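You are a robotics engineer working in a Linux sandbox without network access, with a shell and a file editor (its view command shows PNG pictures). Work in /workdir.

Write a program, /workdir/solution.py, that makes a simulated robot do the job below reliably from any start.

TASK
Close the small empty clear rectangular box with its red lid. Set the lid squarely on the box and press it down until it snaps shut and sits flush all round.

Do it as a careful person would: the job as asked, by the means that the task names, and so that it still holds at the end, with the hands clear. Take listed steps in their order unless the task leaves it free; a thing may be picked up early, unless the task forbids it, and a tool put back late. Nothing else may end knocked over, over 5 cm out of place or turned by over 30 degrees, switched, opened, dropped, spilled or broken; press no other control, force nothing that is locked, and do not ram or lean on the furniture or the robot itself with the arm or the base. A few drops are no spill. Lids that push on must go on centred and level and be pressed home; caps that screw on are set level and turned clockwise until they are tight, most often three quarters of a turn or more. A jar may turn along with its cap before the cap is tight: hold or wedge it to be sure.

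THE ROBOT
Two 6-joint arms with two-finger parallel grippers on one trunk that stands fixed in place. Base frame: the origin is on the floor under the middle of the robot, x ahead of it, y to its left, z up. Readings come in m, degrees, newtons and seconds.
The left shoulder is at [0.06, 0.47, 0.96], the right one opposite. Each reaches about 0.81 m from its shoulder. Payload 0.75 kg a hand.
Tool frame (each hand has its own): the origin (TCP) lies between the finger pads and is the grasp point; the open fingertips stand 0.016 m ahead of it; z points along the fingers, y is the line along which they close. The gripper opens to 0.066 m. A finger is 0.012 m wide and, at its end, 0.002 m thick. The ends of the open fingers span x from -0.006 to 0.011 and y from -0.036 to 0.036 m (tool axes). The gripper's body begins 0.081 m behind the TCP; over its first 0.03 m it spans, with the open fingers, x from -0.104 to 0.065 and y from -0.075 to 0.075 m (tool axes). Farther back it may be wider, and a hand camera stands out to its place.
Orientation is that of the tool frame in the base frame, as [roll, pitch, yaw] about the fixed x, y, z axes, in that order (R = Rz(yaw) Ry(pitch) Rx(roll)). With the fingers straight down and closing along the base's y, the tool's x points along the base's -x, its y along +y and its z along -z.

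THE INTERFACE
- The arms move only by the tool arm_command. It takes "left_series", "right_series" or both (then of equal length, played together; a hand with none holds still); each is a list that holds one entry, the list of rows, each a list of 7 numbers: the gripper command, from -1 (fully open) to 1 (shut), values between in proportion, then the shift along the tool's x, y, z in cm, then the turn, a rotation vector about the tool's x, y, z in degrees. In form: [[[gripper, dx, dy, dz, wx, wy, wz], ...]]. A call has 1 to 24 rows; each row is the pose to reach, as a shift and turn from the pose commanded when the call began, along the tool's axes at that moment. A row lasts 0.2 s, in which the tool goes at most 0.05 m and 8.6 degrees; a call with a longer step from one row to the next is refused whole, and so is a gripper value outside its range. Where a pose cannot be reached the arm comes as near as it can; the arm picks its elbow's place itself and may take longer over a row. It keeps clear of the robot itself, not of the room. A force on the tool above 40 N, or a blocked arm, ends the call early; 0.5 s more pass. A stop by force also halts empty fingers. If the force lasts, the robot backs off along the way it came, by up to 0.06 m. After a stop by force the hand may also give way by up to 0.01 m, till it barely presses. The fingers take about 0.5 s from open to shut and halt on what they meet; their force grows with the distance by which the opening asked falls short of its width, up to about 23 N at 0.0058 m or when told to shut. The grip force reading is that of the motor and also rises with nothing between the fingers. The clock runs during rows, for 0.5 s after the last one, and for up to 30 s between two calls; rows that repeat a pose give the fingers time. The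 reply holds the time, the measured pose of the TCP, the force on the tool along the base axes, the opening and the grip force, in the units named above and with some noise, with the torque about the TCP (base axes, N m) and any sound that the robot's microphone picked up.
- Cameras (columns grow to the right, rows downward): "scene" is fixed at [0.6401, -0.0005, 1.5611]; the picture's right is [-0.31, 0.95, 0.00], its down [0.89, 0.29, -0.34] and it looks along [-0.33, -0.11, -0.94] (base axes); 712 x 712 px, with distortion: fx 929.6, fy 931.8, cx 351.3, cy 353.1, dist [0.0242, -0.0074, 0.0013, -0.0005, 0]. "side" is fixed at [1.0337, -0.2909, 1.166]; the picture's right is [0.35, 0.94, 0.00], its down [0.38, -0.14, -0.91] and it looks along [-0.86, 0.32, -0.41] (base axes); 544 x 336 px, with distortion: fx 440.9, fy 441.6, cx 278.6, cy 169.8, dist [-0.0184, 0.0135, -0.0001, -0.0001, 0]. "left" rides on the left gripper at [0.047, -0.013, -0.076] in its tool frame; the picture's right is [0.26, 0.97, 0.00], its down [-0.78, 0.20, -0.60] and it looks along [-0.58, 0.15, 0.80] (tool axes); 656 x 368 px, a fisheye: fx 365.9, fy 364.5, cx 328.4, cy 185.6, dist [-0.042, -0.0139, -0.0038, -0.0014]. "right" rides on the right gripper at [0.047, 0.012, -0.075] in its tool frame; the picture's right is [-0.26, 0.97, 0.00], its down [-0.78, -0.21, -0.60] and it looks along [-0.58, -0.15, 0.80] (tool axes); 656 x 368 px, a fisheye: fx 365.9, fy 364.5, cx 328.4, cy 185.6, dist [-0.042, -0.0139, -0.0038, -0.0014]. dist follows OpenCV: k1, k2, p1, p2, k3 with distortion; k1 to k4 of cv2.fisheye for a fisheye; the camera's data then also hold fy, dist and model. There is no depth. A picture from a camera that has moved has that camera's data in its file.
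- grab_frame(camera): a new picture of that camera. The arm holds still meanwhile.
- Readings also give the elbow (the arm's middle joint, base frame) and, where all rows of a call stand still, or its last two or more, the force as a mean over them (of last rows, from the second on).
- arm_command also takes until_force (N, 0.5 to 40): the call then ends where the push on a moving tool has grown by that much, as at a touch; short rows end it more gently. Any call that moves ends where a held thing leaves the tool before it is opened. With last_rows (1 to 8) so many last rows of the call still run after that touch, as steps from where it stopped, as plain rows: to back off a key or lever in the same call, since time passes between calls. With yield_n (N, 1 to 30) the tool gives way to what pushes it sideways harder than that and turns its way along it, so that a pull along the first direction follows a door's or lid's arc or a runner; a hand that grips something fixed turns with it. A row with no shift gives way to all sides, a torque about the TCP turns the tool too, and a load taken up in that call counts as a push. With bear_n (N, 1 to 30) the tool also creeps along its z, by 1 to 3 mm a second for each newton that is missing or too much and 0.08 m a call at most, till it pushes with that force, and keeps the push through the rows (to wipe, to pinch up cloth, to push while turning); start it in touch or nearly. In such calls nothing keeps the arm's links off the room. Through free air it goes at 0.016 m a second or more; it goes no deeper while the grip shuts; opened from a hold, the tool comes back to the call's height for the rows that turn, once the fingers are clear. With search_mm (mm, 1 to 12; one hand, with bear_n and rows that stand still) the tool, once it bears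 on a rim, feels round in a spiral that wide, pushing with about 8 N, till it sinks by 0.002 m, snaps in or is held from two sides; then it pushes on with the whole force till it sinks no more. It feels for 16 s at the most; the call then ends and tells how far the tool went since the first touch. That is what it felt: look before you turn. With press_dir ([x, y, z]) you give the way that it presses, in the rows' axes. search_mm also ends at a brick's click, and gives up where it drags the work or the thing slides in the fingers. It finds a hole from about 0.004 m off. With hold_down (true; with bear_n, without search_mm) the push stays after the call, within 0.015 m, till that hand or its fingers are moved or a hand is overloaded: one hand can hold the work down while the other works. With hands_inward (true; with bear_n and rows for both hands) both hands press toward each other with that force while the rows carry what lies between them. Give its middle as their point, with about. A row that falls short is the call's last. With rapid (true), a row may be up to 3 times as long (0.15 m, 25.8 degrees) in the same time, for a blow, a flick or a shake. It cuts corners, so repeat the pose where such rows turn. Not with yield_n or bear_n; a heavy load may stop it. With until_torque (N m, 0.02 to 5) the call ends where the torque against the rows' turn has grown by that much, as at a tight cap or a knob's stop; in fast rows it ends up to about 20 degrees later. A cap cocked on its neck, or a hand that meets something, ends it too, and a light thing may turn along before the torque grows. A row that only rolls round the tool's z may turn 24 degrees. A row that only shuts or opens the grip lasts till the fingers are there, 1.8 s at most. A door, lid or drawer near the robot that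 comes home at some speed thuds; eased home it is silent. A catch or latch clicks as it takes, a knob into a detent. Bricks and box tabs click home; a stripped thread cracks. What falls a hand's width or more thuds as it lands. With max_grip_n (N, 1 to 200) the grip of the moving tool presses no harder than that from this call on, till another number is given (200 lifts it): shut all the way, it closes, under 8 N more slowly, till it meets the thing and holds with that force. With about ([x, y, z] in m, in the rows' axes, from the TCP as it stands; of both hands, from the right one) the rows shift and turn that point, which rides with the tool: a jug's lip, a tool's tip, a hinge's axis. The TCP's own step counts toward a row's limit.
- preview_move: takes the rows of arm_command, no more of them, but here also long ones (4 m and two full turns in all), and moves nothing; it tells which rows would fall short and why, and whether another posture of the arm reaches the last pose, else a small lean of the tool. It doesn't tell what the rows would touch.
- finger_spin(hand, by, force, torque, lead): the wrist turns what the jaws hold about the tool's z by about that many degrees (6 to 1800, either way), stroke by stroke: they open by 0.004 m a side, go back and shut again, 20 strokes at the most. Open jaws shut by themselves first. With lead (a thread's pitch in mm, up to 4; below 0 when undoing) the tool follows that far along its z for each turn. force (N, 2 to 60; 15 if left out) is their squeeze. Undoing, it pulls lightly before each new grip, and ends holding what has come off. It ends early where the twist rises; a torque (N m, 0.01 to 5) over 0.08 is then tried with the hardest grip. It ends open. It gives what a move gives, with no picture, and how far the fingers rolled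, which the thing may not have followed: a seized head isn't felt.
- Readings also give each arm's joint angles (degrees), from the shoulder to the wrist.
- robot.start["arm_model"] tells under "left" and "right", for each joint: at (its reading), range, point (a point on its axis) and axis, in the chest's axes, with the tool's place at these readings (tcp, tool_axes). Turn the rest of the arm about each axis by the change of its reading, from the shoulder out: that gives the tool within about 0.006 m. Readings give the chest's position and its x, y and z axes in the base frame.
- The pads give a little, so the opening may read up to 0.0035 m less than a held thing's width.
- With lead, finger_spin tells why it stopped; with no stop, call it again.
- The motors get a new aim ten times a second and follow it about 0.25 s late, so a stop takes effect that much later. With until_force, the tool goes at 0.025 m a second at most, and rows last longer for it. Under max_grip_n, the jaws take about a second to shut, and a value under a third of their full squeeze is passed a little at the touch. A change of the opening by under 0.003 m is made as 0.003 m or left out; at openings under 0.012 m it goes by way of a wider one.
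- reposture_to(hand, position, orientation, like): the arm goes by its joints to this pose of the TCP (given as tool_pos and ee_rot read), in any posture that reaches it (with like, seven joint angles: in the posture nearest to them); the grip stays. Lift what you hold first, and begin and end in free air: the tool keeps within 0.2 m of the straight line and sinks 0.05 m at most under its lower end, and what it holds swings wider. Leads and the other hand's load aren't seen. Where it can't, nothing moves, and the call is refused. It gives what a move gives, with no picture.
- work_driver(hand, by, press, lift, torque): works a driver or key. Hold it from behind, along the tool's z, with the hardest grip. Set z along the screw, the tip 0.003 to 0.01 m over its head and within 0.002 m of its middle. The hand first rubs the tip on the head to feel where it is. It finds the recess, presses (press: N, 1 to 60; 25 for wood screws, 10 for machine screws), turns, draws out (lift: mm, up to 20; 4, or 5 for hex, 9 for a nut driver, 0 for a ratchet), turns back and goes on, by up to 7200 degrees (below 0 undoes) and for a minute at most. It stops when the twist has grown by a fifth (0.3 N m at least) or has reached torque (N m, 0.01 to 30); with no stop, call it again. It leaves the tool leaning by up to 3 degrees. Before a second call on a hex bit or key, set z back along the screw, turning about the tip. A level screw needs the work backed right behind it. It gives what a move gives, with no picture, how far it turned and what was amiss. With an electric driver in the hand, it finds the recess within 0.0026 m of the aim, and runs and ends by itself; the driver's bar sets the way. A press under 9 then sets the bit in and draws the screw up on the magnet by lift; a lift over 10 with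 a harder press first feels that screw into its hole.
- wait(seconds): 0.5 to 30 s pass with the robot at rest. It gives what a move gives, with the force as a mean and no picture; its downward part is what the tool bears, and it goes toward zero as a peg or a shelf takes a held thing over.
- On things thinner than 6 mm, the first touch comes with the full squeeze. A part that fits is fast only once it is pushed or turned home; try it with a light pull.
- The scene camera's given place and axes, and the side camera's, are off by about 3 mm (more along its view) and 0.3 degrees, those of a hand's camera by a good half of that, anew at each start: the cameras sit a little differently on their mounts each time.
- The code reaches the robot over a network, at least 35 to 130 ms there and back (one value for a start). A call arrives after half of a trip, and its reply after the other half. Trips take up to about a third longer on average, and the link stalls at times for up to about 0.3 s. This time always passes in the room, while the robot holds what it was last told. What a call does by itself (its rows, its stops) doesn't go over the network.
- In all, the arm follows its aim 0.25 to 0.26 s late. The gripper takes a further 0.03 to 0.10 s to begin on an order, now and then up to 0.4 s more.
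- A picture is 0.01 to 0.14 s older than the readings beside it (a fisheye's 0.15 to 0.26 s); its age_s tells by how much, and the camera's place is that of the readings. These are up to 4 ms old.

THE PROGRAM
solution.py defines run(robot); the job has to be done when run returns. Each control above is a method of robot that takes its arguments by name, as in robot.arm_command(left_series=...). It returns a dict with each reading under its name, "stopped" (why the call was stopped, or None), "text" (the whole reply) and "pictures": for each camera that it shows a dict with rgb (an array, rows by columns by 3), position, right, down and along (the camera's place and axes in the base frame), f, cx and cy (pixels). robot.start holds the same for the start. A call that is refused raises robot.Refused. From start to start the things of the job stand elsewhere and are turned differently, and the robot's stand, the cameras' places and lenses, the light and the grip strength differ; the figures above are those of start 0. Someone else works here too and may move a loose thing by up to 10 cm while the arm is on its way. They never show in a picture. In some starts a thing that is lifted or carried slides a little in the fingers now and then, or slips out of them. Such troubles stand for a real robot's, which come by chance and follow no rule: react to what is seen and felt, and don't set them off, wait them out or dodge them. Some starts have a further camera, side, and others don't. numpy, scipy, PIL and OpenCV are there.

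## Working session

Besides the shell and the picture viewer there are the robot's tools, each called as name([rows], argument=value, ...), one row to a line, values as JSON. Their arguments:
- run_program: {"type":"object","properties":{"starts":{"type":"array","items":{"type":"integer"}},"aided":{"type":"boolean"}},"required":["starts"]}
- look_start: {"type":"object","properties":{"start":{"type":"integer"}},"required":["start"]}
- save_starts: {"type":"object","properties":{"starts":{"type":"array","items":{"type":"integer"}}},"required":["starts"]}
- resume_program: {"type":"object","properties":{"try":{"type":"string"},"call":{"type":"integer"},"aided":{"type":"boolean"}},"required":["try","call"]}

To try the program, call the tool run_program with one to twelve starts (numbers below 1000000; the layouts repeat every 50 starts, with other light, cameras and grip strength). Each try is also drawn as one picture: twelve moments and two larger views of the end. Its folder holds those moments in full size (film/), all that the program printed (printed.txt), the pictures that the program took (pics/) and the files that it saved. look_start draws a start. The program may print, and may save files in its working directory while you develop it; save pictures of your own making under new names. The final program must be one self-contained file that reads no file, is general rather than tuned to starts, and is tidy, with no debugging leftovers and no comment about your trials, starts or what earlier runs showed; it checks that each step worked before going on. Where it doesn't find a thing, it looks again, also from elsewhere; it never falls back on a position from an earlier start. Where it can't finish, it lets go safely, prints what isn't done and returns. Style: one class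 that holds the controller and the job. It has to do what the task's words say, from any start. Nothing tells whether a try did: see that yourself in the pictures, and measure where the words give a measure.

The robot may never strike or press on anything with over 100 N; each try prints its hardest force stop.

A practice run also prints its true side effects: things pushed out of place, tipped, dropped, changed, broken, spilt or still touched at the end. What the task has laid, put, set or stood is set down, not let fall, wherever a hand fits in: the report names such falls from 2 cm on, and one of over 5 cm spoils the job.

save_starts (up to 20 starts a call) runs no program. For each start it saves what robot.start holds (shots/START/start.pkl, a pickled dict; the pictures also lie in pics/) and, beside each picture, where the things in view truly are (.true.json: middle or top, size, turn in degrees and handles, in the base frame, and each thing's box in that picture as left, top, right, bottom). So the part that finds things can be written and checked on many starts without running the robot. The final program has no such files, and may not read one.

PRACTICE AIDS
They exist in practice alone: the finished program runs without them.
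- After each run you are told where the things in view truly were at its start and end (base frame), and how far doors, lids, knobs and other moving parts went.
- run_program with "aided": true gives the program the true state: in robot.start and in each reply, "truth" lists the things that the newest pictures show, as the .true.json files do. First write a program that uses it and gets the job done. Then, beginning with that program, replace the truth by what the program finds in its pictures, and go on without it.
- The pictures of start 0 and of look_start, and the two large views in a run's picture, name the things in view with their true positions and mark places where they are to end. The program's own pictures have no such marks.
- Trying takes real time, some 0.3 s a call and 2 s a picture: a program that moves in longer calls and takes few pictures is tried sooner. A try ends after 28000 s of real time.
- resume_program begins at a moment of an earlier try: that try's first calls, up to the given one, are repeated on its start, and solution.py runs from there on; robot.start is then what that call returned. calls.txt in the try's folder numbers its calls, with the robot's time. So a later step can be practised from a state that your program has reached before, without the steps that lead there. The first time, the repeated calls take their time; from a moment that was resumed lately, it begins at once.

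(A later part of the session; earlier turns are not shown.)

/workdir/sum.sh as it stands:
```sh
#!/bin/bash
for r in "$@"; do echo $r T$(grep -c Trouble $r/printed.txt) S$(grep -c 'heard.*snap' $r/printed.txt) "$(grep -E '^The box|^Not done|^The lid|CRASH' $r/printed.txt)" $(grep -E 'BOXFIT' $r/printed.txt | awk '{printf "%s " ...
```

```bash
cd /workdir && ./sum.sh runs/036_*; python3 st2.py runs/036_*; for r in 464 514 564 614 407 462; do echo "--- $r"; grep -E '^== (pick|pull|take|put|press|hand|find|lay)|Trouble|!!|plan' runs/036_start$r/printed.txt | cut -c1-160; done
```

```text
runs/036_start407 T0 S1 The box is shut. 0.98 0.93 lid [0.348, 0.116, 0.779] 75.0 t0
runs/036_start410 T0 S1 The box is shut. 0.90 0.89 lid [0.345, 0.167, 0.779] -88.0 t0
runs/036_start412 T0 S1 The box is shut. 0.91 0.95 lid [0.37, 0.056, 0.779] -76.0 t0
runs/036_start417 T0 S1 The box is shut. 0.91 0.88 lid [0.376, 0.083, 0.779] -54.0 t0
runs/036_start425 T0 S1 The box is shut. 1.00 0.93 lid [0.363, 0.102, 0.779] 37.0 t0
runs/036_start428 T0 S1 The box is shut. 0.91 0.92 lid [0.427, 0.175, 0.779] -41.0 t0
runs/036_start457 T0 S1 The box is shut. 0.98 0.88 lid [0.353, 0.114, 0.779] 74.0 t0
runs/036_start462 T2 S1 The box is shut. 0.98 0.95 lid [0.368, 0.059, 0.779] -77.0 t0
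runs/036_start464 T1 S1 The box is shut. 1.03 0.90 lid [0.409, 0.011, 0.779] 169.0 t0
runs/036_start514 T11 S0 Not done: the lid has not snapped onto the box. lid [0.35, -0.1, 0.738] -180.0 t0
runs/036_start564 T1 S1 The box is shut. 0.98 0.94 lid [0.36, 0.074, 0.779] 164.0 t0
runs/036_start614 T1 S1 The box is shut. 0.98 0.93 lid [0.398, 0.01, 0.779] 169.0 t0
036_start428  l p  10 tip -81.6  -8.5 | rel   -3   0 z 17 t10 y 1 push   2  -1 | rel   -1  -1 z  7 t 5 y 0 push   5  -1 | rel    1  -1 z  1 t 1 y 0 push   8  -0 | rel   -1  -1 z  0 t 0 y 0 push  10  -1
036_start407  r p  10 tip -81.0  -4.8 | rel   -2   0 z 12 t 9 y 1 push   1   0 | rel    0   0 z  5 t 5 y 0 push   4   0 | rel    1  -1 z  0 t 0 y 0 push   8   1 | rel    0   0 z  0 t 0 y 0 push  10   3
036_start425  r p  10 tip -81.9  -6.1 | rel   -2  -1 z 13 t 9 y 0 push   2  -2 | rel    0   0 z  6 t 4 y 0 push   5  -1 | rel    0   0 z  1 t 2 y 0 push  10   2 | rel    0   0 z  0 t 0 y 0 push  10   2
036_start457  r p  10 tip -80.5  -6.0 | rel   -1   1 z 15 t 9 y-1 push   1  -1 | rel    0   0 z  9 t 4 y 1 push   5  -1 | rel    1  -1 z  2 t 3 y-1 push   9  -3 | rel   -1  -0 z  0 t 0 y 0 push  10  -0
036_start462  r p  16 tip -82.6  -5.7 | rel   -3   1 z 16 t10 y 0 push   1   1 | rel   -1   0 z  9 t 6 y 0 push   6   2 | rel    1  -0 z  0 t 1 y 0 push   8   1 | rel    0   1 z  0 t 0 y 0 push  11   2
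036_start410  r p  21 tip -79.5  -7.9 | rel   -1   0 z 11 t 8 y 0 push   4  -1 | rel    0   0 z  3 t 3 y 0 push   9  -0 | rel    1  -0 z  1 t 1 y 0 push  12   2 | rel    0   0 z  0 t 0 y 0 push  14   5
036_start412  r p  22 tip -81.2  -6.0 | rel   -3  -0 z 18 t11 y 0 push   2   1 | rel    0   0 z  9 t 6 y 0 push   4   0 | rel    0   0 z  1 t 2 y 0 push   7  -1 | rel    0   1 z  0 t 0 y 0 push   8   1
036_start564  l p  22 tip -80.6 -10.1 | rel   -2  -1 z 17 t10 y-1 push   6  -2 | rel   -0   1 z 10 t 5 y 1 push  11  -1 | rel    0   0 z  1 t 1 y 0 push  13  -2 | rel    0   0 z  0 t 0 y 0 push  14  -0
036_start417  l p  22 tip -80.0  -4.8 | rel   -3   1 z 18 t10 y 0 push   5   2 | rel   -1  -2 z 13 t 7 y 0 push   8   1 | rel   -1   1 z  5 t 4 y 0 push   8  -2 | rel    0  -1 z  0 t 0 y 0 push   8  -1
036_start464  l p  22 tip -79.8  -8.2 | rel   -4  -1 z 19 t11 y 0 push   1  -2 | rel   -2  -0 z 16 t 8 y 0 push   5  -2 | rel    0   0 z  9 t 2 y 0 push   9  -2 | rel    0   0 z  0 t 0 y 0 push  10   2
036_start614  l p  22 tip -77.9  -6.2 | rel   -2  -1 z 15 t10 y 0 push   2  -0 | rel   -1  -0 z  9 t 5 y 0 push   6  -0 | rel    0   0 z  1 t 1 y 0 push   9  -0 | rel    0   0 z  0 t 0 y 0 push  11   1
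--- 464
== pick call 3 t 6.7
  plan inf 3.7 s
== pull_box call 3 t 6.7
   !! 8 stopped in row 8 (left hand): the force on the tool passed its limit at 51 N (the readings are from after the stop); the commanded pose is now the measu
Trouble: the left arm was stopped: stopped in row 8 (left hand): the force on the tool passed its limit at 51 N (the readings are from after the stop); the comm
== pick call 11 t 25.6
  plan 18.5 right [ 0.3545 -0.0913  0.7155] rpy [  0.    0.  179.9] 10 2.2 s
== take call 11 t 25.6 right [ 0.3545 -0.0913  0.7155] rpy [  0.    0.  179.9] 10 0.0 0.003
== hand_over call 31 t 57.0 right [ 0.3695 -0.0424  0.8304] rpy [  0.   0. 140.] left 22
== take call 39 t 69.1 left [ 0.3691 -0.0434  0.8294] rpy [ -0.2  -0.2 -40.1] 22 0.001 0.0015
== put call 60 t 101.6 left [0.3927 0.0172 0.7604] rpy [  0.    0.  -12.2]
== press call 81 t 135.4
   !! 92 heard: snap
--- 514
== pick call 3 t 6.2
  plan inf 3.0 s
== pull_box call 3 t 6.2
== pick call 14 t 36.4
  plan 11.2 right [ 0.3623 -0.0985  0.7254] rpy [0.  0.  0.1] 14 4.9 s
== take call 14 t 36.4 right [ 0.3623 -0.0985  0.7254] rpy [0.  0.  0.1] 14 0.0 0.003
   !! 18 right hand out of reach, approached as far as the arm can: row 3 (row 3: the arm would meet the robot's body; short by 0.009 m and 0.0 degrees)
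Trouble: the right arm fell short of its aim
== pick call 21 t 55.2
  plan 91.2 right [ 0.3622 -0.0985  0.7265] rpy [0.  0.  0.2] 10 5.0 s
== pull_box call 21 t 55.2
== pick call 32 t 84.5
  plan 90.0 right [ 0.3622 -0.0985  0.7265] rpy [0.  0.  0.1] 10 3.1 s
== take call 32 t 84.5 right [ 0.3622 -0.0985  0.7265] rpy [0.  0.  0.1] 10 0.0 0.003
   !! 36 right hand out of reach, approached as far as the arm can: row 4 (row 4: the arm would meet the robot's body; short by 0.007 m and 0.0 degrees)
Trouble: the right arm fell short of its aim
== pick call 39 t 102.9
  plan inf 0.5 s
Trouble: no hand can bring the lid to the box
== pick call 40 t 102.9
  plan inf 0.6 s
Trouble: no hand can bring the lid to the box
== pick call 41 t 102.9
  plan inf 0.5 s
Trouble: no hand can bring the lid to the box
== pick call 42 t 102.9
  plan inf 0.6 s
Trouble: no hand can bring the lid to the box
== pick call 43 t 102.9
  plan inf 0.6 s
Trouble: no hand can bring the lid to the box
== pick call 44 t 102.9
  plan inf 0.8 s
Trouble: no hand can bring the lid to the box
== pick call 45 t 102.9
  plan inf 0.5 s
Trouble: no hand can bring the lid to the box
== pick call 46 t 102.9
  plan inf 0.9 s
Trouble: no hand can bring the lid to the box
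== pick call 47 t 102.9
  plan inf 0.7 s
Trouble: no hand can bring the lid to the box
--- 564
== pick call 3 t 5.8
  plan inf 3.1 s
== pull_box call 3 t 5.8
== pick call 14 t 36.1
  plan 13.0 right [ 0.3571 -0.099   0.7202] rpy [ 0.   0.  -0.1] 10 1.7 s
== take call 14 t 36.1 right [ 0.3571 -0.099   0.7202] rpy [ 0.   0.  -0.1] 10 0.0 0.003
   !! 18 right hand out of reach, approached as far as the arm can: row 3 (row 3: the arm would meet the robot's body; short by 0.003 m and 0.0 degrees)
Trouble: the right arm fell short of its aim
== pick call 21 t 53.4
  plan 17.2 right [ 0.357  -0.0991  0.7266] rpy [  0.    0.  179.9] 10 2.7 s
== take call 21 t 53.4 right [ 0.357  -0.0991  0.7266] rpy [  0.    0.  179.9] 10 0.0 0.003
== hand_over call 51 t 101.3 right [ 0.3629 -0.0197  0.8386] rpy [  0.   0. 140.] left 22
== take call 57 t 111.1 left [ 0.3633 -0.0196  0.8395] rpy [ -0.1   0.1 -40.1] 22 0.001 0.0015
== put call 77 t 143.3 left [0.3766 0.0738 0.7686] rpy [  0.    0.  -15.8]
== press call 97 t 177.2
   !! 106 heard: snap
--- 614
== pick call 3 t 7.1
  plan inf 2.2 s
== pull_box call 3 t 7.1
== pick call 14 t 37.0
  plan 8.1 right [ 0.3576 -0.1002  0.7261] rpy [ 0.   0.  -0.3] 10 0.9 s
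== take call 14 t 37.0 right [ 0.3576 -0.1002  0.7261] rpy [ 0.   0.  -0.3] 10 0.0 0.003
   !! 18 right hand out of reach, approached as far as the arm can: row 4 (row 4: the arm would meet the robot's body; short by 0.008 m and 0.0 degrees)
Trouble: the right arm fell short of its aim
== pick call 21 t 53.5
  plan 31.5 right [ 0.3577 -0.1002  0.7272] rpy [  0.    0.  179.6] 10 1.4 s
== take call 21 t 53.5 right [ 0.3577 -0.1002  0.7272] rpy [  0.    0.  179.6] 10 0.0 0.003
== hand_over call 42 t 88.4 right [ 0.3893 -0.0584  0.8392] rpy [  0.   0. 140.] left 22
== take call 48 t 98.1 left [ 0.3891 -0.0589  0.8382] rpy [ -0.3  -0.  -40.1] 22 0.001 0.0015
== put call 69 t 131.7 left [ 0.4307 -0.0073  0.7692] rpy [  0.    0.  -16.4]
== press call 90 t 166.7
   !! 98 heard: snap
--- 407
== pick call 3 t 6.3
  plan 7.9 right [ 0.3477 -0.1062  0.7288] rpy [  0.    0.  179.9] 10 1.0 s
== take call 3 t 6.3 right [ 0.3477 -0.1062  0.7288] rpy [  0.    0.  179.9] 10 0.0 0.003
== put call 44 t 70.3 right [0.3448 0.1051 0.7708] rpy [ 0.   0.  74.1]
== press call 72 t 120.8
   !! 81 heard: snap
--- 462
== pick call 3 t 5.6
  plan 0.7 right [ 0.531  -0.1007  0.7255] rpy [ 0.   0.  45.5] 18 0.1 s
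== take call 3 t 5.6 right [ 0.531  -0.1007  0.7255] rpy [ 0.   0.  45.5] 18 0.0 0.003
== put call 20 t 31.0 right [0.3691 0.0572 0.7675] rpy [  0.   0. 103.]
   !! 21 stopped in row 9 (right hand): the held thing left the tool; the commanded pose is now the measured one
Trouble: the right arm was stopped: stopped in row 9 (right hand): the held thing left the tool; the commanded pose is now the measured one
== pick call 26 t 43.9
  plan 1.8 right [ 0.5334 -0.1002  0.7255] rpy [ 0.  0. 45.] 14 0.1 s
== take call 26 t 43.9 right [ 0.5334 -0.1002  0.7255] rpy [ 0.  0. 45.] 14 0.0 0.003
== put call 41 t 65.4 right [0.3691 0.0572 0.7675] rpy [  0.    0.  102.9]
   !! 42 stopped in row 5 (right hand): the held thing left the tool; the commanded pose is now the measured one
Trouble: the right arm was stopped: stopped in row 5 (right hand): the held thing left the tool; the commanded pose is now the measured one
== pick call 47 t 77.2
  plan 1.8 right [ 0.5348 -0.0961  0.7255] rpy [ 0.   0.  45.8] 14 1.1 s
== take call 47 t 77.2 right [ 0.5348 -0.0961  0.7255] rpy [ 0.   0.  45.8] 14 0.0 0.003
== put call 64 t 102.0 right [0.3691 0.0571 0.7675] rpy [  0.    0.  102.9]
== press call 89 t 145.4
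   !! 100 heard: snap
```

```bash
cd /workdir && cat core.py
```

```text
"""Close the clear box with its red lid.

The lid is wider than the gripper opens, so it is pinched by the edges of one of its end tabs.
Poses are 4 x 4 matrices in metres; small differences between poses are in mm and degrees.
"""
import itertools
from contextlib import suppress
from operator import itemgetter
from types import SimpleNamespace

import cv2
import numpy as np
from numpy.linalg import inv, norm
from scipy.ndimage import gaussian_filter
from scipy.spatial import ConvexHull
from scipy.spatial.transform import Rotation


def pose(shift=(0, 0, 0), turn=(0, 0, 0)):
    """The pose with this origin and this rotation vector."""
    matrix = np.eye(4)
    matrix[:3, :3] = cv2.Rodrigues(np.radians(np.array(turn, float)))[0]
    matrix[:3, 3] = shift
    return matrix


def apply(matrix, points):
    return np.asarray(points) @ matrix[:3, :3].T + matrix[:3, 3]


def unit(vectors):
    return vectors / norm(vectors, axis=-1, keepdims=True)


def between(start, end):
    """The shift and the turn, in the outer frame's axes, that lead from one pose to another."""
    turn = Rotation.from_matrix(end[:3, :3] @ start[:3, :3].T).as_rotvec(degrees=True)
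    return np.r_[1000 * (end[:3, 3] - start[:3, 3]), turn]


def moved(start, step):
    """The pose that such a shift and turn lead to."""
    return pose(start[:3, 3] + np.asarray(step[:3]) / 1000, step[3:]) @ pose(-start[:3, 3]) @ start


def raised(start, height):
    return pose((0, 0, height)) @ start


def levelled(start, height=None):
    """The level pose that has the same place and heading, at another height if one is given."""
    place = start[:3, 3] if height is None else (*start[:2, 3], height)
    return pose(place, (0, 0, np.degrees(np.arctan2(start[1, 0], start[0, 0]))))


def tilt(matrix):
    return np.degrees(np.arccos(np.clip(matrix[2, 2], -1, 1)))


def ring(length, width, radius, height, spacing):
    """Points round a level rounded rectangle, and their outward directions."""
    a, b, arc = length / 2 - radius, width / 2 - radius, radius * np.pi / 2
    count = round((a + b + arc) / spacing)
    run = (np.arange(count) + 0.5) * (a + b + arc) / count
    angle = np.clip((run - b) / radius, 0, np.pi / 2)
    out = np.c_[np.cos(angle), np.sin(angle), np.zeros(count)]
    points = np.c_[a - np.maximum(run - b - arc, 0), np.minimum(run, b), np.full(count, height)]
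    return [np.vstack([q, q[::-1] * [-1, 1, 1], q * [-1, -1, 1], q[::-1] * [1, -1, 1]])
            for q in (points + radius * out, out)]


class BoxCloser:
    # The lid's frame lies in the middle of its skirt's lower edge, x along its length.
    LID = (0.170, 0.098, 0.030)
    LID_HEIGHT, LID_FLOOR, TAB_DROP, TAB_WIDTH = 0.017, 0.013, 0.010, 0.050
    # The box's frame is that of a lid lying loose in its seat. The rim is a round bead.
    RIM, RIM_HEIGHT, BEAD = (0.157, 0.085, 0.0235), 0.0055, (0.0025, 0.0035)
    SEAT_HEIGHT = 0.052
    # The lid is carried, and its held end hooked over the rim, with its far end raised by this angle.
    LEAN = 10

    # The corners of a fingertip in the tool's frame, and the tool with its fingers down.
    TIP_FRONT, TIP_REAR = np.array([-0.0013, 0, 0.016]), np.array([0.009, 0, 0.016])
    OPEN, AJAR, SHUT = -1.0, -0.85, 1.0
    DOWN, ABOUT_FACE = pose(turn=(0, 180, 0)), pose(turn=(0, 0, 180))
    # How far each joint stops short of its aim, going down and going up, and how much that may differ.
    LAG, LAG_RANGE = np.array([[-0.15, -1.6, -0.1, 0, -0.5, 0], [0.15, 0.7, 0.5, 0, -0.1, 0]]), (0.5, 1.3, 1.2, 2, 2, 2)
    PITCHES = (26, 22, 18, 14, 10)
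    SAFE_HEIGHT, HAND_OVER_COST = 0.22, 3
    MIDDLE = np.array([0.45, 0, 0])  # Both hands reach well here.
    # The hand's camera, and the (x, z) that it has to stay ahead of or above: the robot's own platform.
    LENS, PLATFORM = np.array([0.047, 0, -0.075]), (0.195, 0.845)
    # Points up the front and rear edges of both fingers when they are ajar, the four tips first.
    FINGERS = np.array([(x + run * dx, side * (0.03 + run * dy), 0.016 - run) for run in np.arange(0, 0.06, 0.005)
                        for x, dx, dy in ((-0.0013, -0.18, 0), (0.009, 0.235, 0.32)) for side in (1, -1)])

    def __init__(self, robot):
        self.robot, self.reading = robot, robot.start
        self.arms = [self.make_arm(name) for name in ("right", "left")]
        self.lid_parts = self.make_lid()
        self.table = self.box = self.lid = self.spot = self.holder = None
        self.placed = self.snapped = self.box_stayed = False
        self.pulls = self.troubles = self.hitches = 0
        self.shoved = np.zeros(3)  # About how far the hands have moved the box.

    def call(self, control, **arguments):
        try:
            reply = getattr(self.robot, control)(**arguments)
        except self.robot.Refused as refusal:
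            raise RuntimeError(f"a call was refused: {refusal}") from refusal
        self.snapped |= any(line.startswith("heard") and "snap" in line for line in reply["text"].splitlines())
        return reply

    # ---- Arms ----

    def make_arm(self, name):
        model, used = self.reading["arm_model"][name], [0, 1, 3, 4, 5, 6]
        chest = np.array(self.reading["chest position"])
        home = pose(chest + model["tcp"], Rotation.from_matrix(np.transpose(model["tool_axes"])).as_rotvec(degrees=True))
        arm = SimpleNamespace(
            name=name, used=used, home=home, zero=np.array(model["at"])[used], limits=np.array(model["range"])[used],
            points=np.array(model["point"])[used] + chest, axes=unit(np.array(model["axis"])[used]),
            lag=self.LAG.copy(), way=np.zeros(6, int), offsets=np.zeros(6), bias=np.eye(4), mount=None,
            grip=self.OPEN, held=None, setbacks=[], knocks=[])
        arm.aim = self.read_pose(arm)
        return arm

    def read_pose(self, arm):
        turn = Rotation.from_euler("xyz", self.reading[arm.name + "_ee_rot"], degrees=True)
        return pose(self.reading[arm.name + "_tool_pos"], turn.as_rotvec(degrees=True))

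    def tool(self, arm):
        """Where the tool is: its reading, put right by what the cameras have shown."""
        return self.forward(arm, self.joints(arm) + arm.offsets)[0] @ arm.bias

    def calibrate(self, arm, tool):
        """Take this for the tool's true pose. Most of the difference is put down to the joints."""
        angles = self.joints(arm)
        read, jacobian = self.forward(arm, angles)
        weighted, prior = jacobian.T / np.repeat([4, 0.7], 3) ** 2, np.diag(np.array([1, 1, 1.5, 2.5, 2.5, 2.5]) ** -2)
        arm.offsets = np.linalg.solve(weighted @ jacobian + prior, weighted @ between(read, tool))
        arm.bias = inv(self.forward(arm, angles + arm.offsets)[0]) @ tool

    def joints(self, arm):
        angles = np.array(self.reading[arm.name + "_joint angles"])[arm.used]
        exact = self.inverse(arm, self.read_pose(arm), angles)
        return angles if exact is None else exact

    @staticmethod
    def forward(arm, angles):
        """The tool's pose at these joint angles, and its Jacobian."""
        link, axes, points = np.eye(4), [], []
        for axis, point, angle in zip(arm.axes, arm.points, angles - arm.zero):
            axes.append(link[:3, :3] @ axis)
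            points.append(apply(link, point))
            turn = pose(turn=axis * angle)
            turn[:3, 3] = point - turn[:3, :3] @ point
            link = link @ turn
        tool = link @ arm.home
        return tool, np.c_[np.radians(1000 * np.cross(axes, tool[:3, 3] - points)), axes].T

    @staticmethod
    def reach(arm, tool):
        """The way from the shoulder to the wrist."""
        return apply(tool @ inv(arm.home), arm.points[4]) - arm.points[1]

    def inverse(self, arm, goal, near=None):
        """Joint angles for a pose, or None. With no posture to be near to, the wrist bends down."""
        wrist = self.reach(arm, goal)
        if norm(wrist) > 0.61:
            return None
        angles = near
        if near is None:
            waist = np.degrees(np.arctan2(wrist[1], wrist[0]))
            heading = np.degrees(np.arctan2(-goal[1, 0], -goal[0, 0]))
            side = np.sign(arm.axes[0, 2])
            angles = np.array([side * waist, 20, 90, 0, 60, (side * (waist - heading) + 180) % 360 - 180])
        weights = np.array([1, 1, 1, 3, 3, 3])
        for _ in range(30):
            tool, jacobian = self.forward(arm, angles)
            error, jacobian = between(tool, goal) * weights, jacobian * weights[:, None]
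            if norm(error) < 0.05:
                if near is None and angles[4] < 0:
                    angles = (angles * [1, 1, 1, 1, -1, 1] + [180, 180, 180, 0, 180, 0]) % 360 - 180
                return angles if np.all((angles > arm.limits[:, 0]) & (angles < arm.limits[:, 1])) else None
            step = np.linalg.solve(jacobian.T @ jacobian + 0.01 * np.eye(6), jacobian.T @ error)
            angles = angles + step * min(1, 25 / abs(step).max())
        return None

    def send(self, arm, aims):
        """Command a series of tool poses, as they read."""
        rows = [arm.aim]
        for aim in aims:
            start, step = rows[-1], between(rows[-1], aim)
            count = int(max(norm(step[:3]) / 45, norm(step[3:]) / 8)) + 1
            rows += [moved(start, step * (k + 1) / count) for k in range(count)]
        for first in range(1, len(rows), 24):
            part = rows[first:first + 24]
            steps = [between(np.eye(4), inv(arm.aim) @ row) / [10, 10, 10, 1, 1, 1] for row in part]
            series = {arm.name + "_series": [[[arm.grip, *step.tolist()] for step in steps]]}
            self.reading = self.call("arm_command", **series)
            arm.aim = part[-1]
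            if self.reading["stopped"]:
                arm.aim = self.read_pose(arm)
                if "left the tool" not in self.reading["stopped"]:
                    arm.knocks.append(aims[-1])
                raise RuntimeError(f"the {arm.name} arm was stopped: {self.reading['stopped']}")
            if "out of reach" in self.reading["text"]:
                arm.aim = self.forward(arm, self.joints(arm) + self.LAG[arm.way, np.arange(6)])[0]
                arm.knocks.append(aims[-1])
                raise RuntimeError(f"the {arm.name} arm fell short of its aim")

    @staticmethod
    def eased(count):
        """Parts of a way of so many strides, with a gentle start and end: the soft joints overshoot otherwise."""
        strides = np.r_[0.5, np.ones(count - 1), 0.4, 0.1]
        return np.cumsum(strides) / strides.sum()

    def follow(self, arm, postures, learn=False):
        """Pass through joint postures. Each joint is aimed past its goal by the lag that it has shown."""
        last, aims, each = self.joints(arm), [], np.arange(6)
        moving = abs(postures - last).max(0) > 0.05
        for posture in postures:
            arm.way = np.where(moving, posture > last, arm.way)
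            aimed, last = posture + arm.lag[arm.way, each], posture
            aims.append(self.forward(arm, aimed)[0])
        self.send(arm, aims + aims[-1:])
        if learn:
            change = np.clip(last - self.joints(arm), -1.5, 1.5)
            arm.lag[arm.way[:3], each[:3]] += (change * moving)[:3]
            arm.lag[:, 3:] += 0.4 * change[3:]
            arm.lag = np.clip(arm.lag, self.LAG - self.LAG_RANGE, self.LAG + self.LAG_RANGE)

    def move(self, arm, goal, stride=20, about=np.eye(4), learn=False):
        """Move a frame that rides with the tool straight to a pose, at most stride mm a row."""
        start = self.tool(arm) @ about
        step, postures = between(start, goal), [self.joints(arm) + arm.offsets]
        for part in self.eased(int(max(norm(step[:3]), 5 * norm(step[3:])) / stride) + 1):
            postures.append(self.inverse(arm, moved(start, step * part) @ inv(arm.bias @ about), postures[-1]))
            if postures[-1] is None:
                raise RuntimeError(f"the {arm.name} arm cannot reach along that way")
        self.follow(arm, postures[1:] - arm.offsets, learn)

    def settle(self, arm, goal, tolerance, stride=10, about=np.eye(4), tries=5):
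        """Move until the frame is within so many mm of the pose."""
        for _ in range(tries):
            self.move(arm, goal, stride, about, learn=True)
            error = between(self.tool(arm) @ about, goal)
            left = np.hypot(norm(error[:3]), norm(error[3:]))
            if left < tolerance or (left > 10 and self.bearing(arm) > 20):
                break
        if left > 10:
            arm.knocks.append(goal @ inv(about))
            raise RuntimeError(f"something holds the {arm.name} arm back")

    def aloft(self, arm, tool):
        """The pose above this one at a safe height, drawn in if the arm would be stretched there."""
        height = 0.96 if self.table is None else self.table + self.SAFE_HEIGHT
        tool = raised(tool, max(0, height - tool[2, 3]))
        wrist = self.reach(arm, tool)
        return pose(unit(wrist) * min(0, 0.56 - norm(wrist))) @ tool

    def travel(self, arm, goal):
        """Take an empty hand to a pose by way of a safe height, and open it there."""
        arm.offsets, arm.bias = np.zeros(6), np.eye(4)
        here, above = self.tool(arm), self.aloft(arm, goal)
        if self.aloft(arm, here)[2, 3] > here[2, 3] + 0.02:
            self.move(arm, self.aloft(arm, here), 30)
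        start, end, arm.grip = self.joints(arm), self.inverse(arm, above), self.OPEN
        if end is None:
            raise RuntimeError(f"the {arm.name} arm cannot reach that place")
        self.follow(arm, start + np.outer(self.eased(int(abs(end - start).max() / 5) + 1), end - start))
        if not np.allclose(above, goal):
            self.move(arm, goal, 25)

    def park(self, arm):
        goal = pose((0.33, 0.96 * arm.points[1, 1], 1.02)) @ self.DOWN
        if norm(between(self.tool(arm), goal)[:3]) > 40:
            self.travel(arm, goal)

    def free_arms(self):
        return [arm for arm in self.arms if arm is not self.holder]

    def park_arms(self):
        for arm in self.free_arms():
            self.park(arm)

    def swing(self, arm, angle):
        """Turn the whole arm outward about its base."""
        turn = np.eye(6)[0] * angle * np.sign(arm.points[1, 1] * arm.axes[0, 2])
        self.follow(arm, self.joints(arm) + np.outer(self.eased(round(abs(angle) / 2.5)), turn))

    def set_grip(self, arm, grip):
        arm.grip = grip
        self.send(arm, [arm.aim] * 5)

    def bearing(self, arm):
        return self.reading[arm.name + "_wrist_force"][2]

    def holds_tab(self, arm):
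        return -0.0035 < self.reading[arm.name + "_finger_gap"] - self.TAB_WIDTH < 0.0005

    # ---- Pictures ----

    def look(self, camera):
        """A new picture; a hand's camera is placed by the corrected tool pose."""
        view = self.make_view(self.call("grab_frame", camera=camera)["pictures"][camera])
        for arm in self.arms:
            if arm.name == camera:
< truncated lines 311-719 >
...      """With the arms out of the way, find the lid, and the box unless the lid covers it."""
        self.park_arms()
        view = self.look("scene")
        self.lid = self.find_lid(view)
        if self.lid is None:
            self.lid = self.scout(self.find_lid)
        if self.lid is None:
            raise RuntimeError("the lid is not to be seen")
        if self.table is None:
            self.table, self.spot = self.lid[2, 3] - self.TAB_DROP, levelled(self.lid)
        if self.lies_flat(self.lid):
            self.lid = levelled(self.lid, self.spot[2, 3])
        self.placed = (self.placed or self.snapped) and (self.box - self.lid)[2, 3] < 0.016 and tilt(self.lid) < 8
        if not self.placed:
            self.locate_box(view, insist=self.box is None or self.lies_flat(self.lid))

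    def lies_flat(self, lid):
        return lid[2, 3] < self.table + 0.022 and tilt(lid) < 7

    def sight_lid(self, arm, lid, wide=False):
        """Look at the lid from a hand, and correct that hand by it. Returns the lid's pose."""
        shifts = itertools.product((0, -0.03, 0.03), repeat=2) if wide else [(0, 0)]
        seen = self.fit_lid(self.look(arm.name), [lid @ pose((x, y, 0)) for x, y in shifts], 40 if wide else 25)
        error = between(seen.pose, lid)
        allowance = min(1 + 0.5 * self.troubles, 2) if wide else 0.6
        if seen.share < 0.35 or norm(error[:3]) > 30 * allowance or norm(error[3:]) > 14 * allowance:
            raise RuntimeError("the lid is not where it was")
        if wide and not (self.holder or self.placed):
            lid = self.revise(lid, seen.pose)
        self.calibrate(arm, lid @ inv(seen.pose) @ self.tool(arm))
        return lid

    def revise(self, lid, seen):
        """From afar, heights and leans are judged poorly: they may differ only so much from what a hand sees."""
        gap, limits = between(lid, seen)[2:5], np.array([5, 4, 4])
        excess = gap - np.clip(gap, -limits, limits)
        if self.lies_flat(lid) and tilt(seen) < 10:
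            rise, excess[1:] = excess[0] / 1000, 0
            self.table, self.spot, self.box = self.table + rise, raised(self.spot, rise), raised(self.box, rise)
        return moved(lid, [0, 0, *excess, 0])

    def sight_held(self, arm):
        """Measure how the lid lies in the fingers; returns the picture."""
        view, tool = self.look(arm.name), self.tool(arm)
        seen = self.fit_lid(view, [tool @ arm.held], 5, (1.5, 1.5))
        if seen.share < 0.55:
            pivots = [pose(self.TIP_FRONT, (0, -sag, 0)) @ pose(-self.TIP_FRONT) for sag in (0, -4, 4, 8, 14, 20)]
            slid = self.fit_lid(view, [tool @ pivot @ arm.held for pivot in pivots], 15, (4, 4))
            seen = max(seen, slid, key=lambda fit: fit.share)
        if not self.holds_tab(arm) or seen.share < 0.25:
            raise RuntimeError("the lid is not firmly in the fingers")
        arm.held = inv(tool) @ seen.pose
        return view

    def sight_carried(self, arm):
        """Correct a hand by where the scene camera sees the lid that it holds."""
        view, lid = self.look("scene"), self.tool(arm) @ arm.held
        shifts = itertools.product((0, -0.03, 0.03), repeat=2)
        seen = self.fit_lid(view, [lid @ pose((x, y, 0)) for x, y in shifts], 25, (15, 15, 4, 1, 1, 4))
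        if seen.share > 0.35 and np.all(abs(between(lid, seen.pose)[2:5]) < (25, 6, 6)):
            self.correct(arm, lid, seen)

    def sight_box(self, arm, seat, wide=False):
        """Look at the rim behind the fingertips and correct the hand by it. Returns the seat, or None."""
        view = self.sight_held(arm)
        ahead = self.TIP_REAR + list(itertools.product((0, -0.1), np.linspace(-0.12, 0.12, 13), [0]))
        view.clear &= ~self.region(view, apply(self.tool(arm), ahead), 1)
        view.least = 0.23
        shifts = itertools.product((0, -0.009, 0.009), (0, -0.009, 0.009), (0, -0.014, 0.014)) if wide else [(0, 0, 0)]
        fits = [self.fit(view, seat @ pose(shift), self.box_outline, self.bead_edges, (15, 10, 6, 4, 3),
                         (8, 2.5) if wide else (4, 1)) for shift in shifts]

        def score(fit):  # The walls and the bottom have edges too, but at odd heights and angles.
            return fit.share - max(0, tilt(fit.pose) - 2.5) / 25 - max(0, abs(fit.pose - seat)[2, 3] - 0.018) / 0.1

        seen = max(fits, key=score)
        if score(seen) < (0.55 if self.box_stayed else 0.72 if wide else 0.65):
            return None
        seat = levelled(seen.pose, seat[2, 3])
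        self.calibrate(arm, seat @ inv(seen.pose) @ self.tool(arm))
        return seat

    # ---- The job ----

    def take(self, arm, lid, pitch, depth, push):
        """Close in on a tab by sight, feel forward for the skirt and pinch the tab."""
        grasp = self.grasp(pitch, depth)

        def station(back, up):
            return lid @ pose((-back, 0, up)) @ grasp

        self.travel(arm, station(pitch / 750, 0.07))
        lid = self.sight_lid(arm, lid, wide=True)
        arm.setbacks.append(station(0, 0))
        self.settle(arm, station(0.015, 0.025), 4, 15)
        self.sight_lid(arm, lid)
        for allowance in (2, 2.5, 3.5):
            self.set_grip(arm, self.AJAR)
            self.settle(arm, station(0.011, 0.006), 2)
            self.sight_lid(arm, lid)
            self.settle(arm, station(0.007, 0.0035), 1.2, 4, tries=3)
            self.move(arm, station(0.002 - push, 0.003), 3)
            self.move(arm, station(-push, 0), 3)
            self.set_grip(arm, self.SHUT)
            arm.held = inv(grasp)
            with suppress(RuntimeError):
                self.sight_held(arm)
                short = 1000 * apply(grasp - inv(arm.held), self.TIP_FRONT)
                if short[0] < allowance and short[2] > -allowance - 1000 * max(depth, 0):
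                    arm.setbacks.pop()
                    self.holder, self.hitches = arm, 0
                    return
                lid = self.tool(arm) @ arm.held
            push += 0.001
        raise RuntimeError("the fingers get too little of the tab")

    def worth_a_pull(self, cost):
        return self.pulls < 2 and cost > 15 + 20 * self.pulls

    def pull_box(self):
        """With shut fingers inside it, draw the box a little toward where both hands reach well."""
        middle = apply(inv(self.box), self.MIDDLE)[:2]
        axis = abs(middle).argmax()
        pull = self.box[:3, axis] * np.sign(middle[axis]) * (self.RIM[axis] / 2 + 0.02)
        arm, tool, lookout = self.plan_touch(apply(self.box, (0, 0, -0.02)))
        self.pulls += 1
        self.travel(arm, raised(lookout, 0.05))
        seen = self.find_box(self.look(arm.name))
        if seen is not None:
            tool = pose((*(seen - self.box)[:2, 3], 0)) @ tool
        arm.grip = self.SHUT
        self.move(arm, raised(tool, 0.06), 15)
        self.settle(arm, tool, 4)
        self.shoved += 0.038 * unit(pull)
        self.move(arm, pose(pull) @ tool, 6)
        self.move(arm, pose(0.7 * pull) @ tool, 6)
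        self.move(arm, raised(self.tool(arm), 0.06), 10)
        self.park(arm)

    def pick(self):
        cost, arm, lid, pitch = self.plan_pick()
        if self.lies_flat(self.lid) and self.worth_a_pull(cost):
            self.pull_box()
        elif cost == np.inf:
            raise RuntimeError("no hand can bring the lid to the box")
        else:
            self.take(arm, lid, pitch, self.grasp_depth(lid, pitch), 0.003 if self.lies_flat(lid) else 0.002)
            self.move(arm, raised(self.tool(arm), 0.015), 5, learn=True)

    def carry(self, arm, goal):
        """Bring the lid to a pose by way of the carrying height, with looks at the hold on the way."""
        start = self.carried(self.tool(arm) @ arm.held)
        step = between(start, goal)
        count = int(max(norm(step[:3]) / 130, norm(step[3:]) / 50)) + 1
        for part in np.linspace(0, 1, count + 1):
            self.move(arm, moved(start, step * part), 15, arm.held)
            self.sight_held(arm)
        self.sight_carried(arm)
        self.settle(arm, goal, 3, about=arm.held)

    def hand_over(self, giver, meeting, taker, pitch):
        self.carry(giver, meeting)
        self.take(taker, self.tool(giver) @ giver.held @ self.ABOUT_FACE, pitch, 0.001, 0.0015)
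        self.let_go(giver)
        self.park(giver)

    def let_go(self, arm):
        """Open the fingers and draw them back from under the lid's skirt."""
        arm.held = None
        if self.holder is arm:
            self.holder = None
        self.set_grip(arm, self.OPEN)
        tool = self.tool(arm)
        self.move(arm, pose(0.02 * unit(tool[:3, 0] * [1, 1, 0]) + [0, 0, 0.015]) @ tool, 8)

    def lay_down(self, arm):
        place = self.free_place(arm)
        for goal in (self.carried(self.tool(arm) @ arm.held), self.carried(place), raised(place, 0.002)):
            self.move(arm, goal, 10, arm.held)
        self.let_go(arm)

    def find_box_again(self, arm, pull=False):
        """Look for the box with the lid held out of the way; if asked, the free hand draws it nearer first."""
        self.move(arm, self.aloft(arm, self.tool(arm)), 15)
        self.swing(arm, 28)
        before = self.box
        try:
            if pull:
                self.pull_box()
            in_view = self.locate_box(self.look("scene"), insist=True)
        finally:
            self.park_arms()
            self.swing(arm, -28)
        self.box_stayed = in_view and min(norm(between(self.box, seat)) for seat in (before, before @ self.ABOUT_FACE)) < 4

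    def put(self, arm, seat):
        """Line the lid up over the box, hook its held end over the rim, lower its far end and let go.

        The fingertips reach in under the skirt, so they have to pass the rim from behind.
        """
        end = pose((-self.LID[0] / 2, 0, 0))

        def settle(ahead, height, tolerance, stride):
            self.settle(arm, seat @ self.hover(ahead, height) @ end, tolerance, stride, arm.held @ end, 3)

        lead = 0.0012 * (tilt(arm.held) - 152)  # The more upright the hand, the more of the rim the tab hides.
        self.carry(arm, seat @ self.hover(lead - 0.012, 0.056))
        for first in (True, False):
            seen = self.sight_box(arm, seat, wide=first)
            if seen is not None:
                seat = self.box = seen
            elif not self.box_stayed:
                self.find_box_again(arm)
                raise RuntimeError("the rim was not seen below the lid")
            if first:
                settle(lead, 0.04, 3, 10)
        settle(-0.008, 0.023, 2, 6)
        settle(-0.008, 0.007, 2.5, 4)
        self.placed, self.box_stayed = True, False
        self.shoved += 0.011 * seat[:3, 0]
        for ahead, lean in ((0.003, self.LEAN), (0.007, 5), (0.009, -2)):  # Pushing on keeps the hook against the rim.
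            self.move(arm, seat @ self.hover(ahead, 0.002, lean) @ end, 4, arm.held @ end)
        # A far end that has come down on the rim slips into place with a waggle.
        self.send(arm, [arm.aim @ pose(turn=(0, 0, angle)) for angle in (1.5, 3, 3, 0, -3, -3, -1, 0, 0)])
        self.let_go(arm)

    def deliver(self, arm):
        self.sight_held(arm)
        cost, goal, taker, pitch = self.plan(arm, inv(arm.held), self.tool(arm) @ arm.held)
        if self.worth_a_pull(cost - 5):
            self.find_box_again(arm, pull=True)
        elif cost == np.inf:
            self.lay_down(arm)
        else:
            arm.setbacks.append(goal @ inv(arm.held))
            if taker:
                self.hand_over(arm, goal, taker, pitch)
            else:
                self.put(arm, goal)
            arm.setbacks.pop()

    def press(self):
        """Press on the middle of the lid, harder step by step, until it snaps."""
        self.lid = self.box = levelled(self.lid, self.box[2, 3])
        arm, tool, lookout = self.plan_touch(apply(self.lid, (0, 0, self.LID_FLOOR)))
        self.travel(arm, lookout)
        before = self.tool(arm)
        self.sight_lid(arm, self.lid, wide=True)
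        self.placed = False
        if norm(between(before, self.tool(arm))[3:5]) > 9 + self.troubles / 2:  # More lean than a hand has.
            raise RuntimeError("the lid lies askew on the box")
        arm.grip = self.SHUT
        self.settle(arm, raised(tool, 0.025), 5, 15)
        self.settle(arm, raised(tool, 0.008), 2, tries=2)
        lean = np.zeros(6)
        for depth in np.arange(0.002, 0.07, 0.004):
            aim = moved(raised(tool, -depth), lean)
            self.move(arm, aim)
            if self.snapped or self.bearing(arm) > 35:
                break
            lean[:2] = 0.7 * between(self.tool(arm), aim)[:2]  # The loaded arm bends outward and would drag the box.
        if self.snapped and norm(self.shoved) > 0.03:  # Slide the box back to where it stood.
            self.move(arm, raised(tool, -0.014), 6)
            tool = pose(-self.shoved) @ tool
            self.move(arm, raised(tool, -0.014), 4)
        self.move(arm, raised(tool, 0.03), 10)
        if not self.snapped:
            arm.setbacks.append(tool)
            raise RuntimeError("the lid does not snap")

    def recover(self, for_good=False):
        """Free the hands after a trouble. A hand that still has the lid keeps it for another try or two."""
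        for arm in self.arms:
            arm.lag = self.LAG.copy()
        if self.holder and (self.placed or not self.holds_tab(self.holder)):
            self.holder = None
        for arm in self.free_arms():
            with suppress(RuntimeError):
                if arm.held is not None or arm.grip == self.AJAR:
                    self.let_go(arm)
            with suppress(RuntimeError):
                self.park(arm)
        self.hitches += 1
        if self.holder and (for_good or self.hitches > 3):
            with suppress(RuntimeError):
                self.lay_down(self.holder)
                self.park_arms()

    def work(self):
        """Do the next step. Returns whether the box is shut and the hands are clear."""
        if self.holder:
            self.deliver(self.holder)
            return False
        self.survey()
        if self.snapped:
            return True
        if self.placed:
            self.press()
        else:
            self.pick()
        return False

    def run(self):
        for _ in range(40):
            try:
                if self.work():
                    print("The box is shut." if self.placed else "The lid snapped, but is not seen to sit flush.")
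                    return
            except (RuntimeError, ValueError) as trouble:
                print("Trouble:", trouble)
                self.troubles += 1
                if self.troubles > 10:
                    break
                self.recover()
        self.recover(for_good=True)
        print("Not done: the lid", "is not seen to sit flush." if self.snapped else "has not snapped onto the box.")


def run(robot):
    BoxCloser(robot).run()
```

```bash
cd /workdir && cat dev.py sum.sh part.sh edlib.py stub.py; ls runs | tail -15
```

```text
from core import *
import core, pickle, time, traceback
np.set_printoptions(precision=4,suppress=True,linewidth=200)
r1=lambda a:np.round(a,1)
def desc(T): return f"{np.round(T[:3,3],4)} rpy {r1(Rotation.from_matrix(T[:3,:3]).as_euler('xyz',degrees=True))}"
class Proxy:
    def __init__(s,robot): s._r=robot; s.n=0; s.truth=robot.start.get('truth')
    def __getattr__(s,k):
        a=getattr(s._r,k)
        if not callable(a) or k=='Refused': return a
        def f(**kw):
            s.n+=1; r=a(**kw)
            if r.get('truth'): s.truth=r['truth']
            for l in r['text'].split('\n'):
                if k=='arm_command' and not l.startswith(('stops so far','time_s','left_','right_','chest','left joints','right joints')) and l.strip(): print('   !!',s.n,l)
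            return r
        return f
class Dev(BoxCloser):
    def __init__(s,robot): s.rec=[]; s.boxfits=[]; super().__init__(Proxy(robot))
    def tr(s):
        o=''
        for t in s.robot.truth or []:
            if t['name'] in ('lid','sample box'): o+=f" {t['name'][-3:]} {t['centre']} {t['yaw']} t{t['tilt']}"
        return o
    def look(s,cam):
        s.cam=cam; v=super().look(cam); v.name=cam; v.n=s.robot.n
        s.rec.append(dict(n=v.n,fits=[],clear=np.packbits(v.clear),gap=s.reading.get(cam+'_finger_gap'),tools={a.name:s.tool(a) for a in s.arms},read={a.name:s.read_pose(a) for a in s.arms},cam=cam,pose=v.pose,box=s.box,lid=s.lid,truth=s.robot.truth,held={a.name:s.tool(a)@a.held for a in s.arms if a.held is not None},stage=[f.name for f in traceback.extract_stack()[-4:-1]]))
        pickle.dump(s.rec,open('rec.pkl','wb')); return v
    def fit_lid(s,view,guesses,*a,**k):
        f=super().fit_lid(view,guesses,*a,**k); s.rec[-1]['fits'].append((guesses,a,f.pose,f.share)); pickle.dump(s.rec,open('rec.pkl','wb'))
        print(f'  [{view.n}] lid {view.name} share {f.share:.2f}',desc(f.pose),'d',r1(between(guesses[0],f.pose)),s.tr()); return f
    def find_box(s,view):
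        b=super().find_box(view); print('  box',None if b is None else desc(b)); return b
    def follow(s,arm,postures,learn=False):
        try: super().follow(arm,postures,learn)
        finally:
            e=between(s.forward(arm,postures[-1])[0],s.read_pose(arm))
            print(f'    {s.robot.n} {arm.name[0]} err',r1(e),'q',np.round(s.joints(arm)),'F',s.reading[arm.name+'_wrist_force'],'gap',s.reading[arm.name+'_finger_gap'],'lag',np.round(arm.lag[:,:3].T.ravel(),2),s.tr() if not learn else '')
    def calibrate(s,arm,tool):
        super().calibrate(arm,tool); print('     cal',arm.name,r1(arm.offsets),'rest',r1(between(np.eye(4),arm.bias)))
    def plan_pick(s):
        t=time.time(); r=super().plan_pick(); print('  plan',round(r[0],1),*((r[1].name,desc(r[2]),r[3]) if r[1] else ()),round(time.time()-t,1),'s'); return r
    def fit(s,view,guess,outline,edges,*a):
        f=super().fit(view,guess,outline,edges,*a)
        if edges==s.bead_edges and s.cam!='scene': s.boxfits.append(f)
        return f
    def sight_box(s,arm,seat,wide=False):
        s.boxfits=[]; r=super().sight_box(arm,seat,wide); s.rec[-1].update(seat=seat,tool=s.tool(arm),lidheld=s.tool(arm)@arm.held,wide=wide); pickle.dump(s.rec,open('rec.pkl','wb'))
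        if s.boxfits:
            f=max(s.boxfits,key=lambda f:f.share); rel=inv(f.pose)@s.tool(arm)@arm.held
            t={t['name']:t for t in s.robot.truth or []}; tr=''
            if 'lid' in t and 'sample box' in t:
                R=levelled(f.pose,0)[:3,:3]; tr=f"true {r1(1000*R.T@(np.array(t['lid']['centre'])-t['sample box']['centre']-[0,0,0.0305]))} yaw {(t['lid']['yaw']-t['sample box']['yaw']+90)%180-90} tilt {t['lid']['tilt']}"
            print('  BOXFIT',arm.name,'wide' if wide else 'near',f'share {f.share:.2f} d',r1(between(seat,f.pose)),'rel',r1(between(np.eye(4),rel)),tr)
        return r
    def sight_held(s,arm):
        try: return super().sight_held(arm)
        finally:
            g=inv(arm.held); print('  held: tip front',r1(1000*apply(g,s.TIP_FRONT)),'rot',r1(between(s.DOWN,g)[3:]),'gap',s.reading[arm.name+'_finger_gap'])
for name in ('survey','pick','take','carry','hand_over','let_go','put','press','recover','lay_down','find_box_again','deliver','pull_box','take_aside'):
    if hasattr(BoxCloser,name):
        def w(name):
            def f(s,*a,**k):
                print('==',name,'call',s.robot.n,'t',s.reading['time_s'],*[x.name if isinstance(x,SimpleNamespace) else desc(x) if isinstance(x,np.ndarray) and x.shape==(4,4) else x for x in a]); return getattr(BoxCloser,name)(s,*a,**k)
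            return f
        setattr(Dev,name,w(name))
#!/bin/bash
for r in "$@"; do echo $r T$(grep -c Trouble $r/printed.txt) S$(grep -c 'heard.*snap' $r/printed.txt) "$(grep -E '^The box|^Not done|^The lid|CRASH' $r/printed.txt)" $(grep -E 'BOXFIT' $r/printed.txt | awk '{printf "%s ",$5}') "$(grep -oE 'lid \[[^]]*\] [-0-9.]+ t[0-9]+' $r/printed.txt | tail -1)"; done
#!/bin/bash
grep -v '^$' $1/printed.txt | sed -e 's/lag \[[^]]*\]//' -e 's/gap 0.0[0-9]* //' | awk -v a="$2" -v b="$3" '$0~a{p=1} p{print} $0~b{if(p)exit}' | cut -c1-${4:-220}
s=open('core.py').read()
def rep(a,b):
    global s
    assert s.count(a)==1,(s.count(a),a); s=s.replace(a,b)
def block(start,end,new):
    global s
    i=s.index(start); j=s.index(end,i); s=s[:i]+new+s[j:]
def save(): open('core.py','w').write(s)
import sys, pickle, traceback
sys.path.insert(0,'/workdir')
def run(robot):
    import dev
    mode = open('/workdir/mode.txt').read().split()
    resumed = robot.start['time_s'] > 0
    if resumed and 'arm_model' not in robot.start:
        robot.start['arm_model'] = pickle.load(open('/workdir/shots/17/start.pkl','rb'))['arm_model']
    class D(dev.Dev):
        laid = False
        def find_lid(s, view):
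            return None if 'nolid' in mode and not view.fisheye else super().find_lid(view)
        def find_box(s, view):
            return None if 'nobox' in mode and not view.fisheye else super().find_box(view)
        def scout(s, finder):
            f = super().scout(finder); print('== SCOUT', finder.__name__, None if f is None else dev.desc(f), s.tr()); return f
        def put(s, arm, seat):
            if 'lay' in mode and not s.laid:
                s.laid = True; s.carry(arm, seat @ s.hover(0, 0.056)); return s.lay_down(arm)
            return super().put(arm, seat)
    d = D(robot)
    try: d.run()
    except Exception: print('CRASH', traceback.format_exc())
    print('\n'*3000)
034_start464
034_start514
035_start514
036_start407
036_start410
036_start412
036_start417
036_start425
036_start428
036_start457
036_start462
036_start464
036_start514
036_start564
036_start614
```

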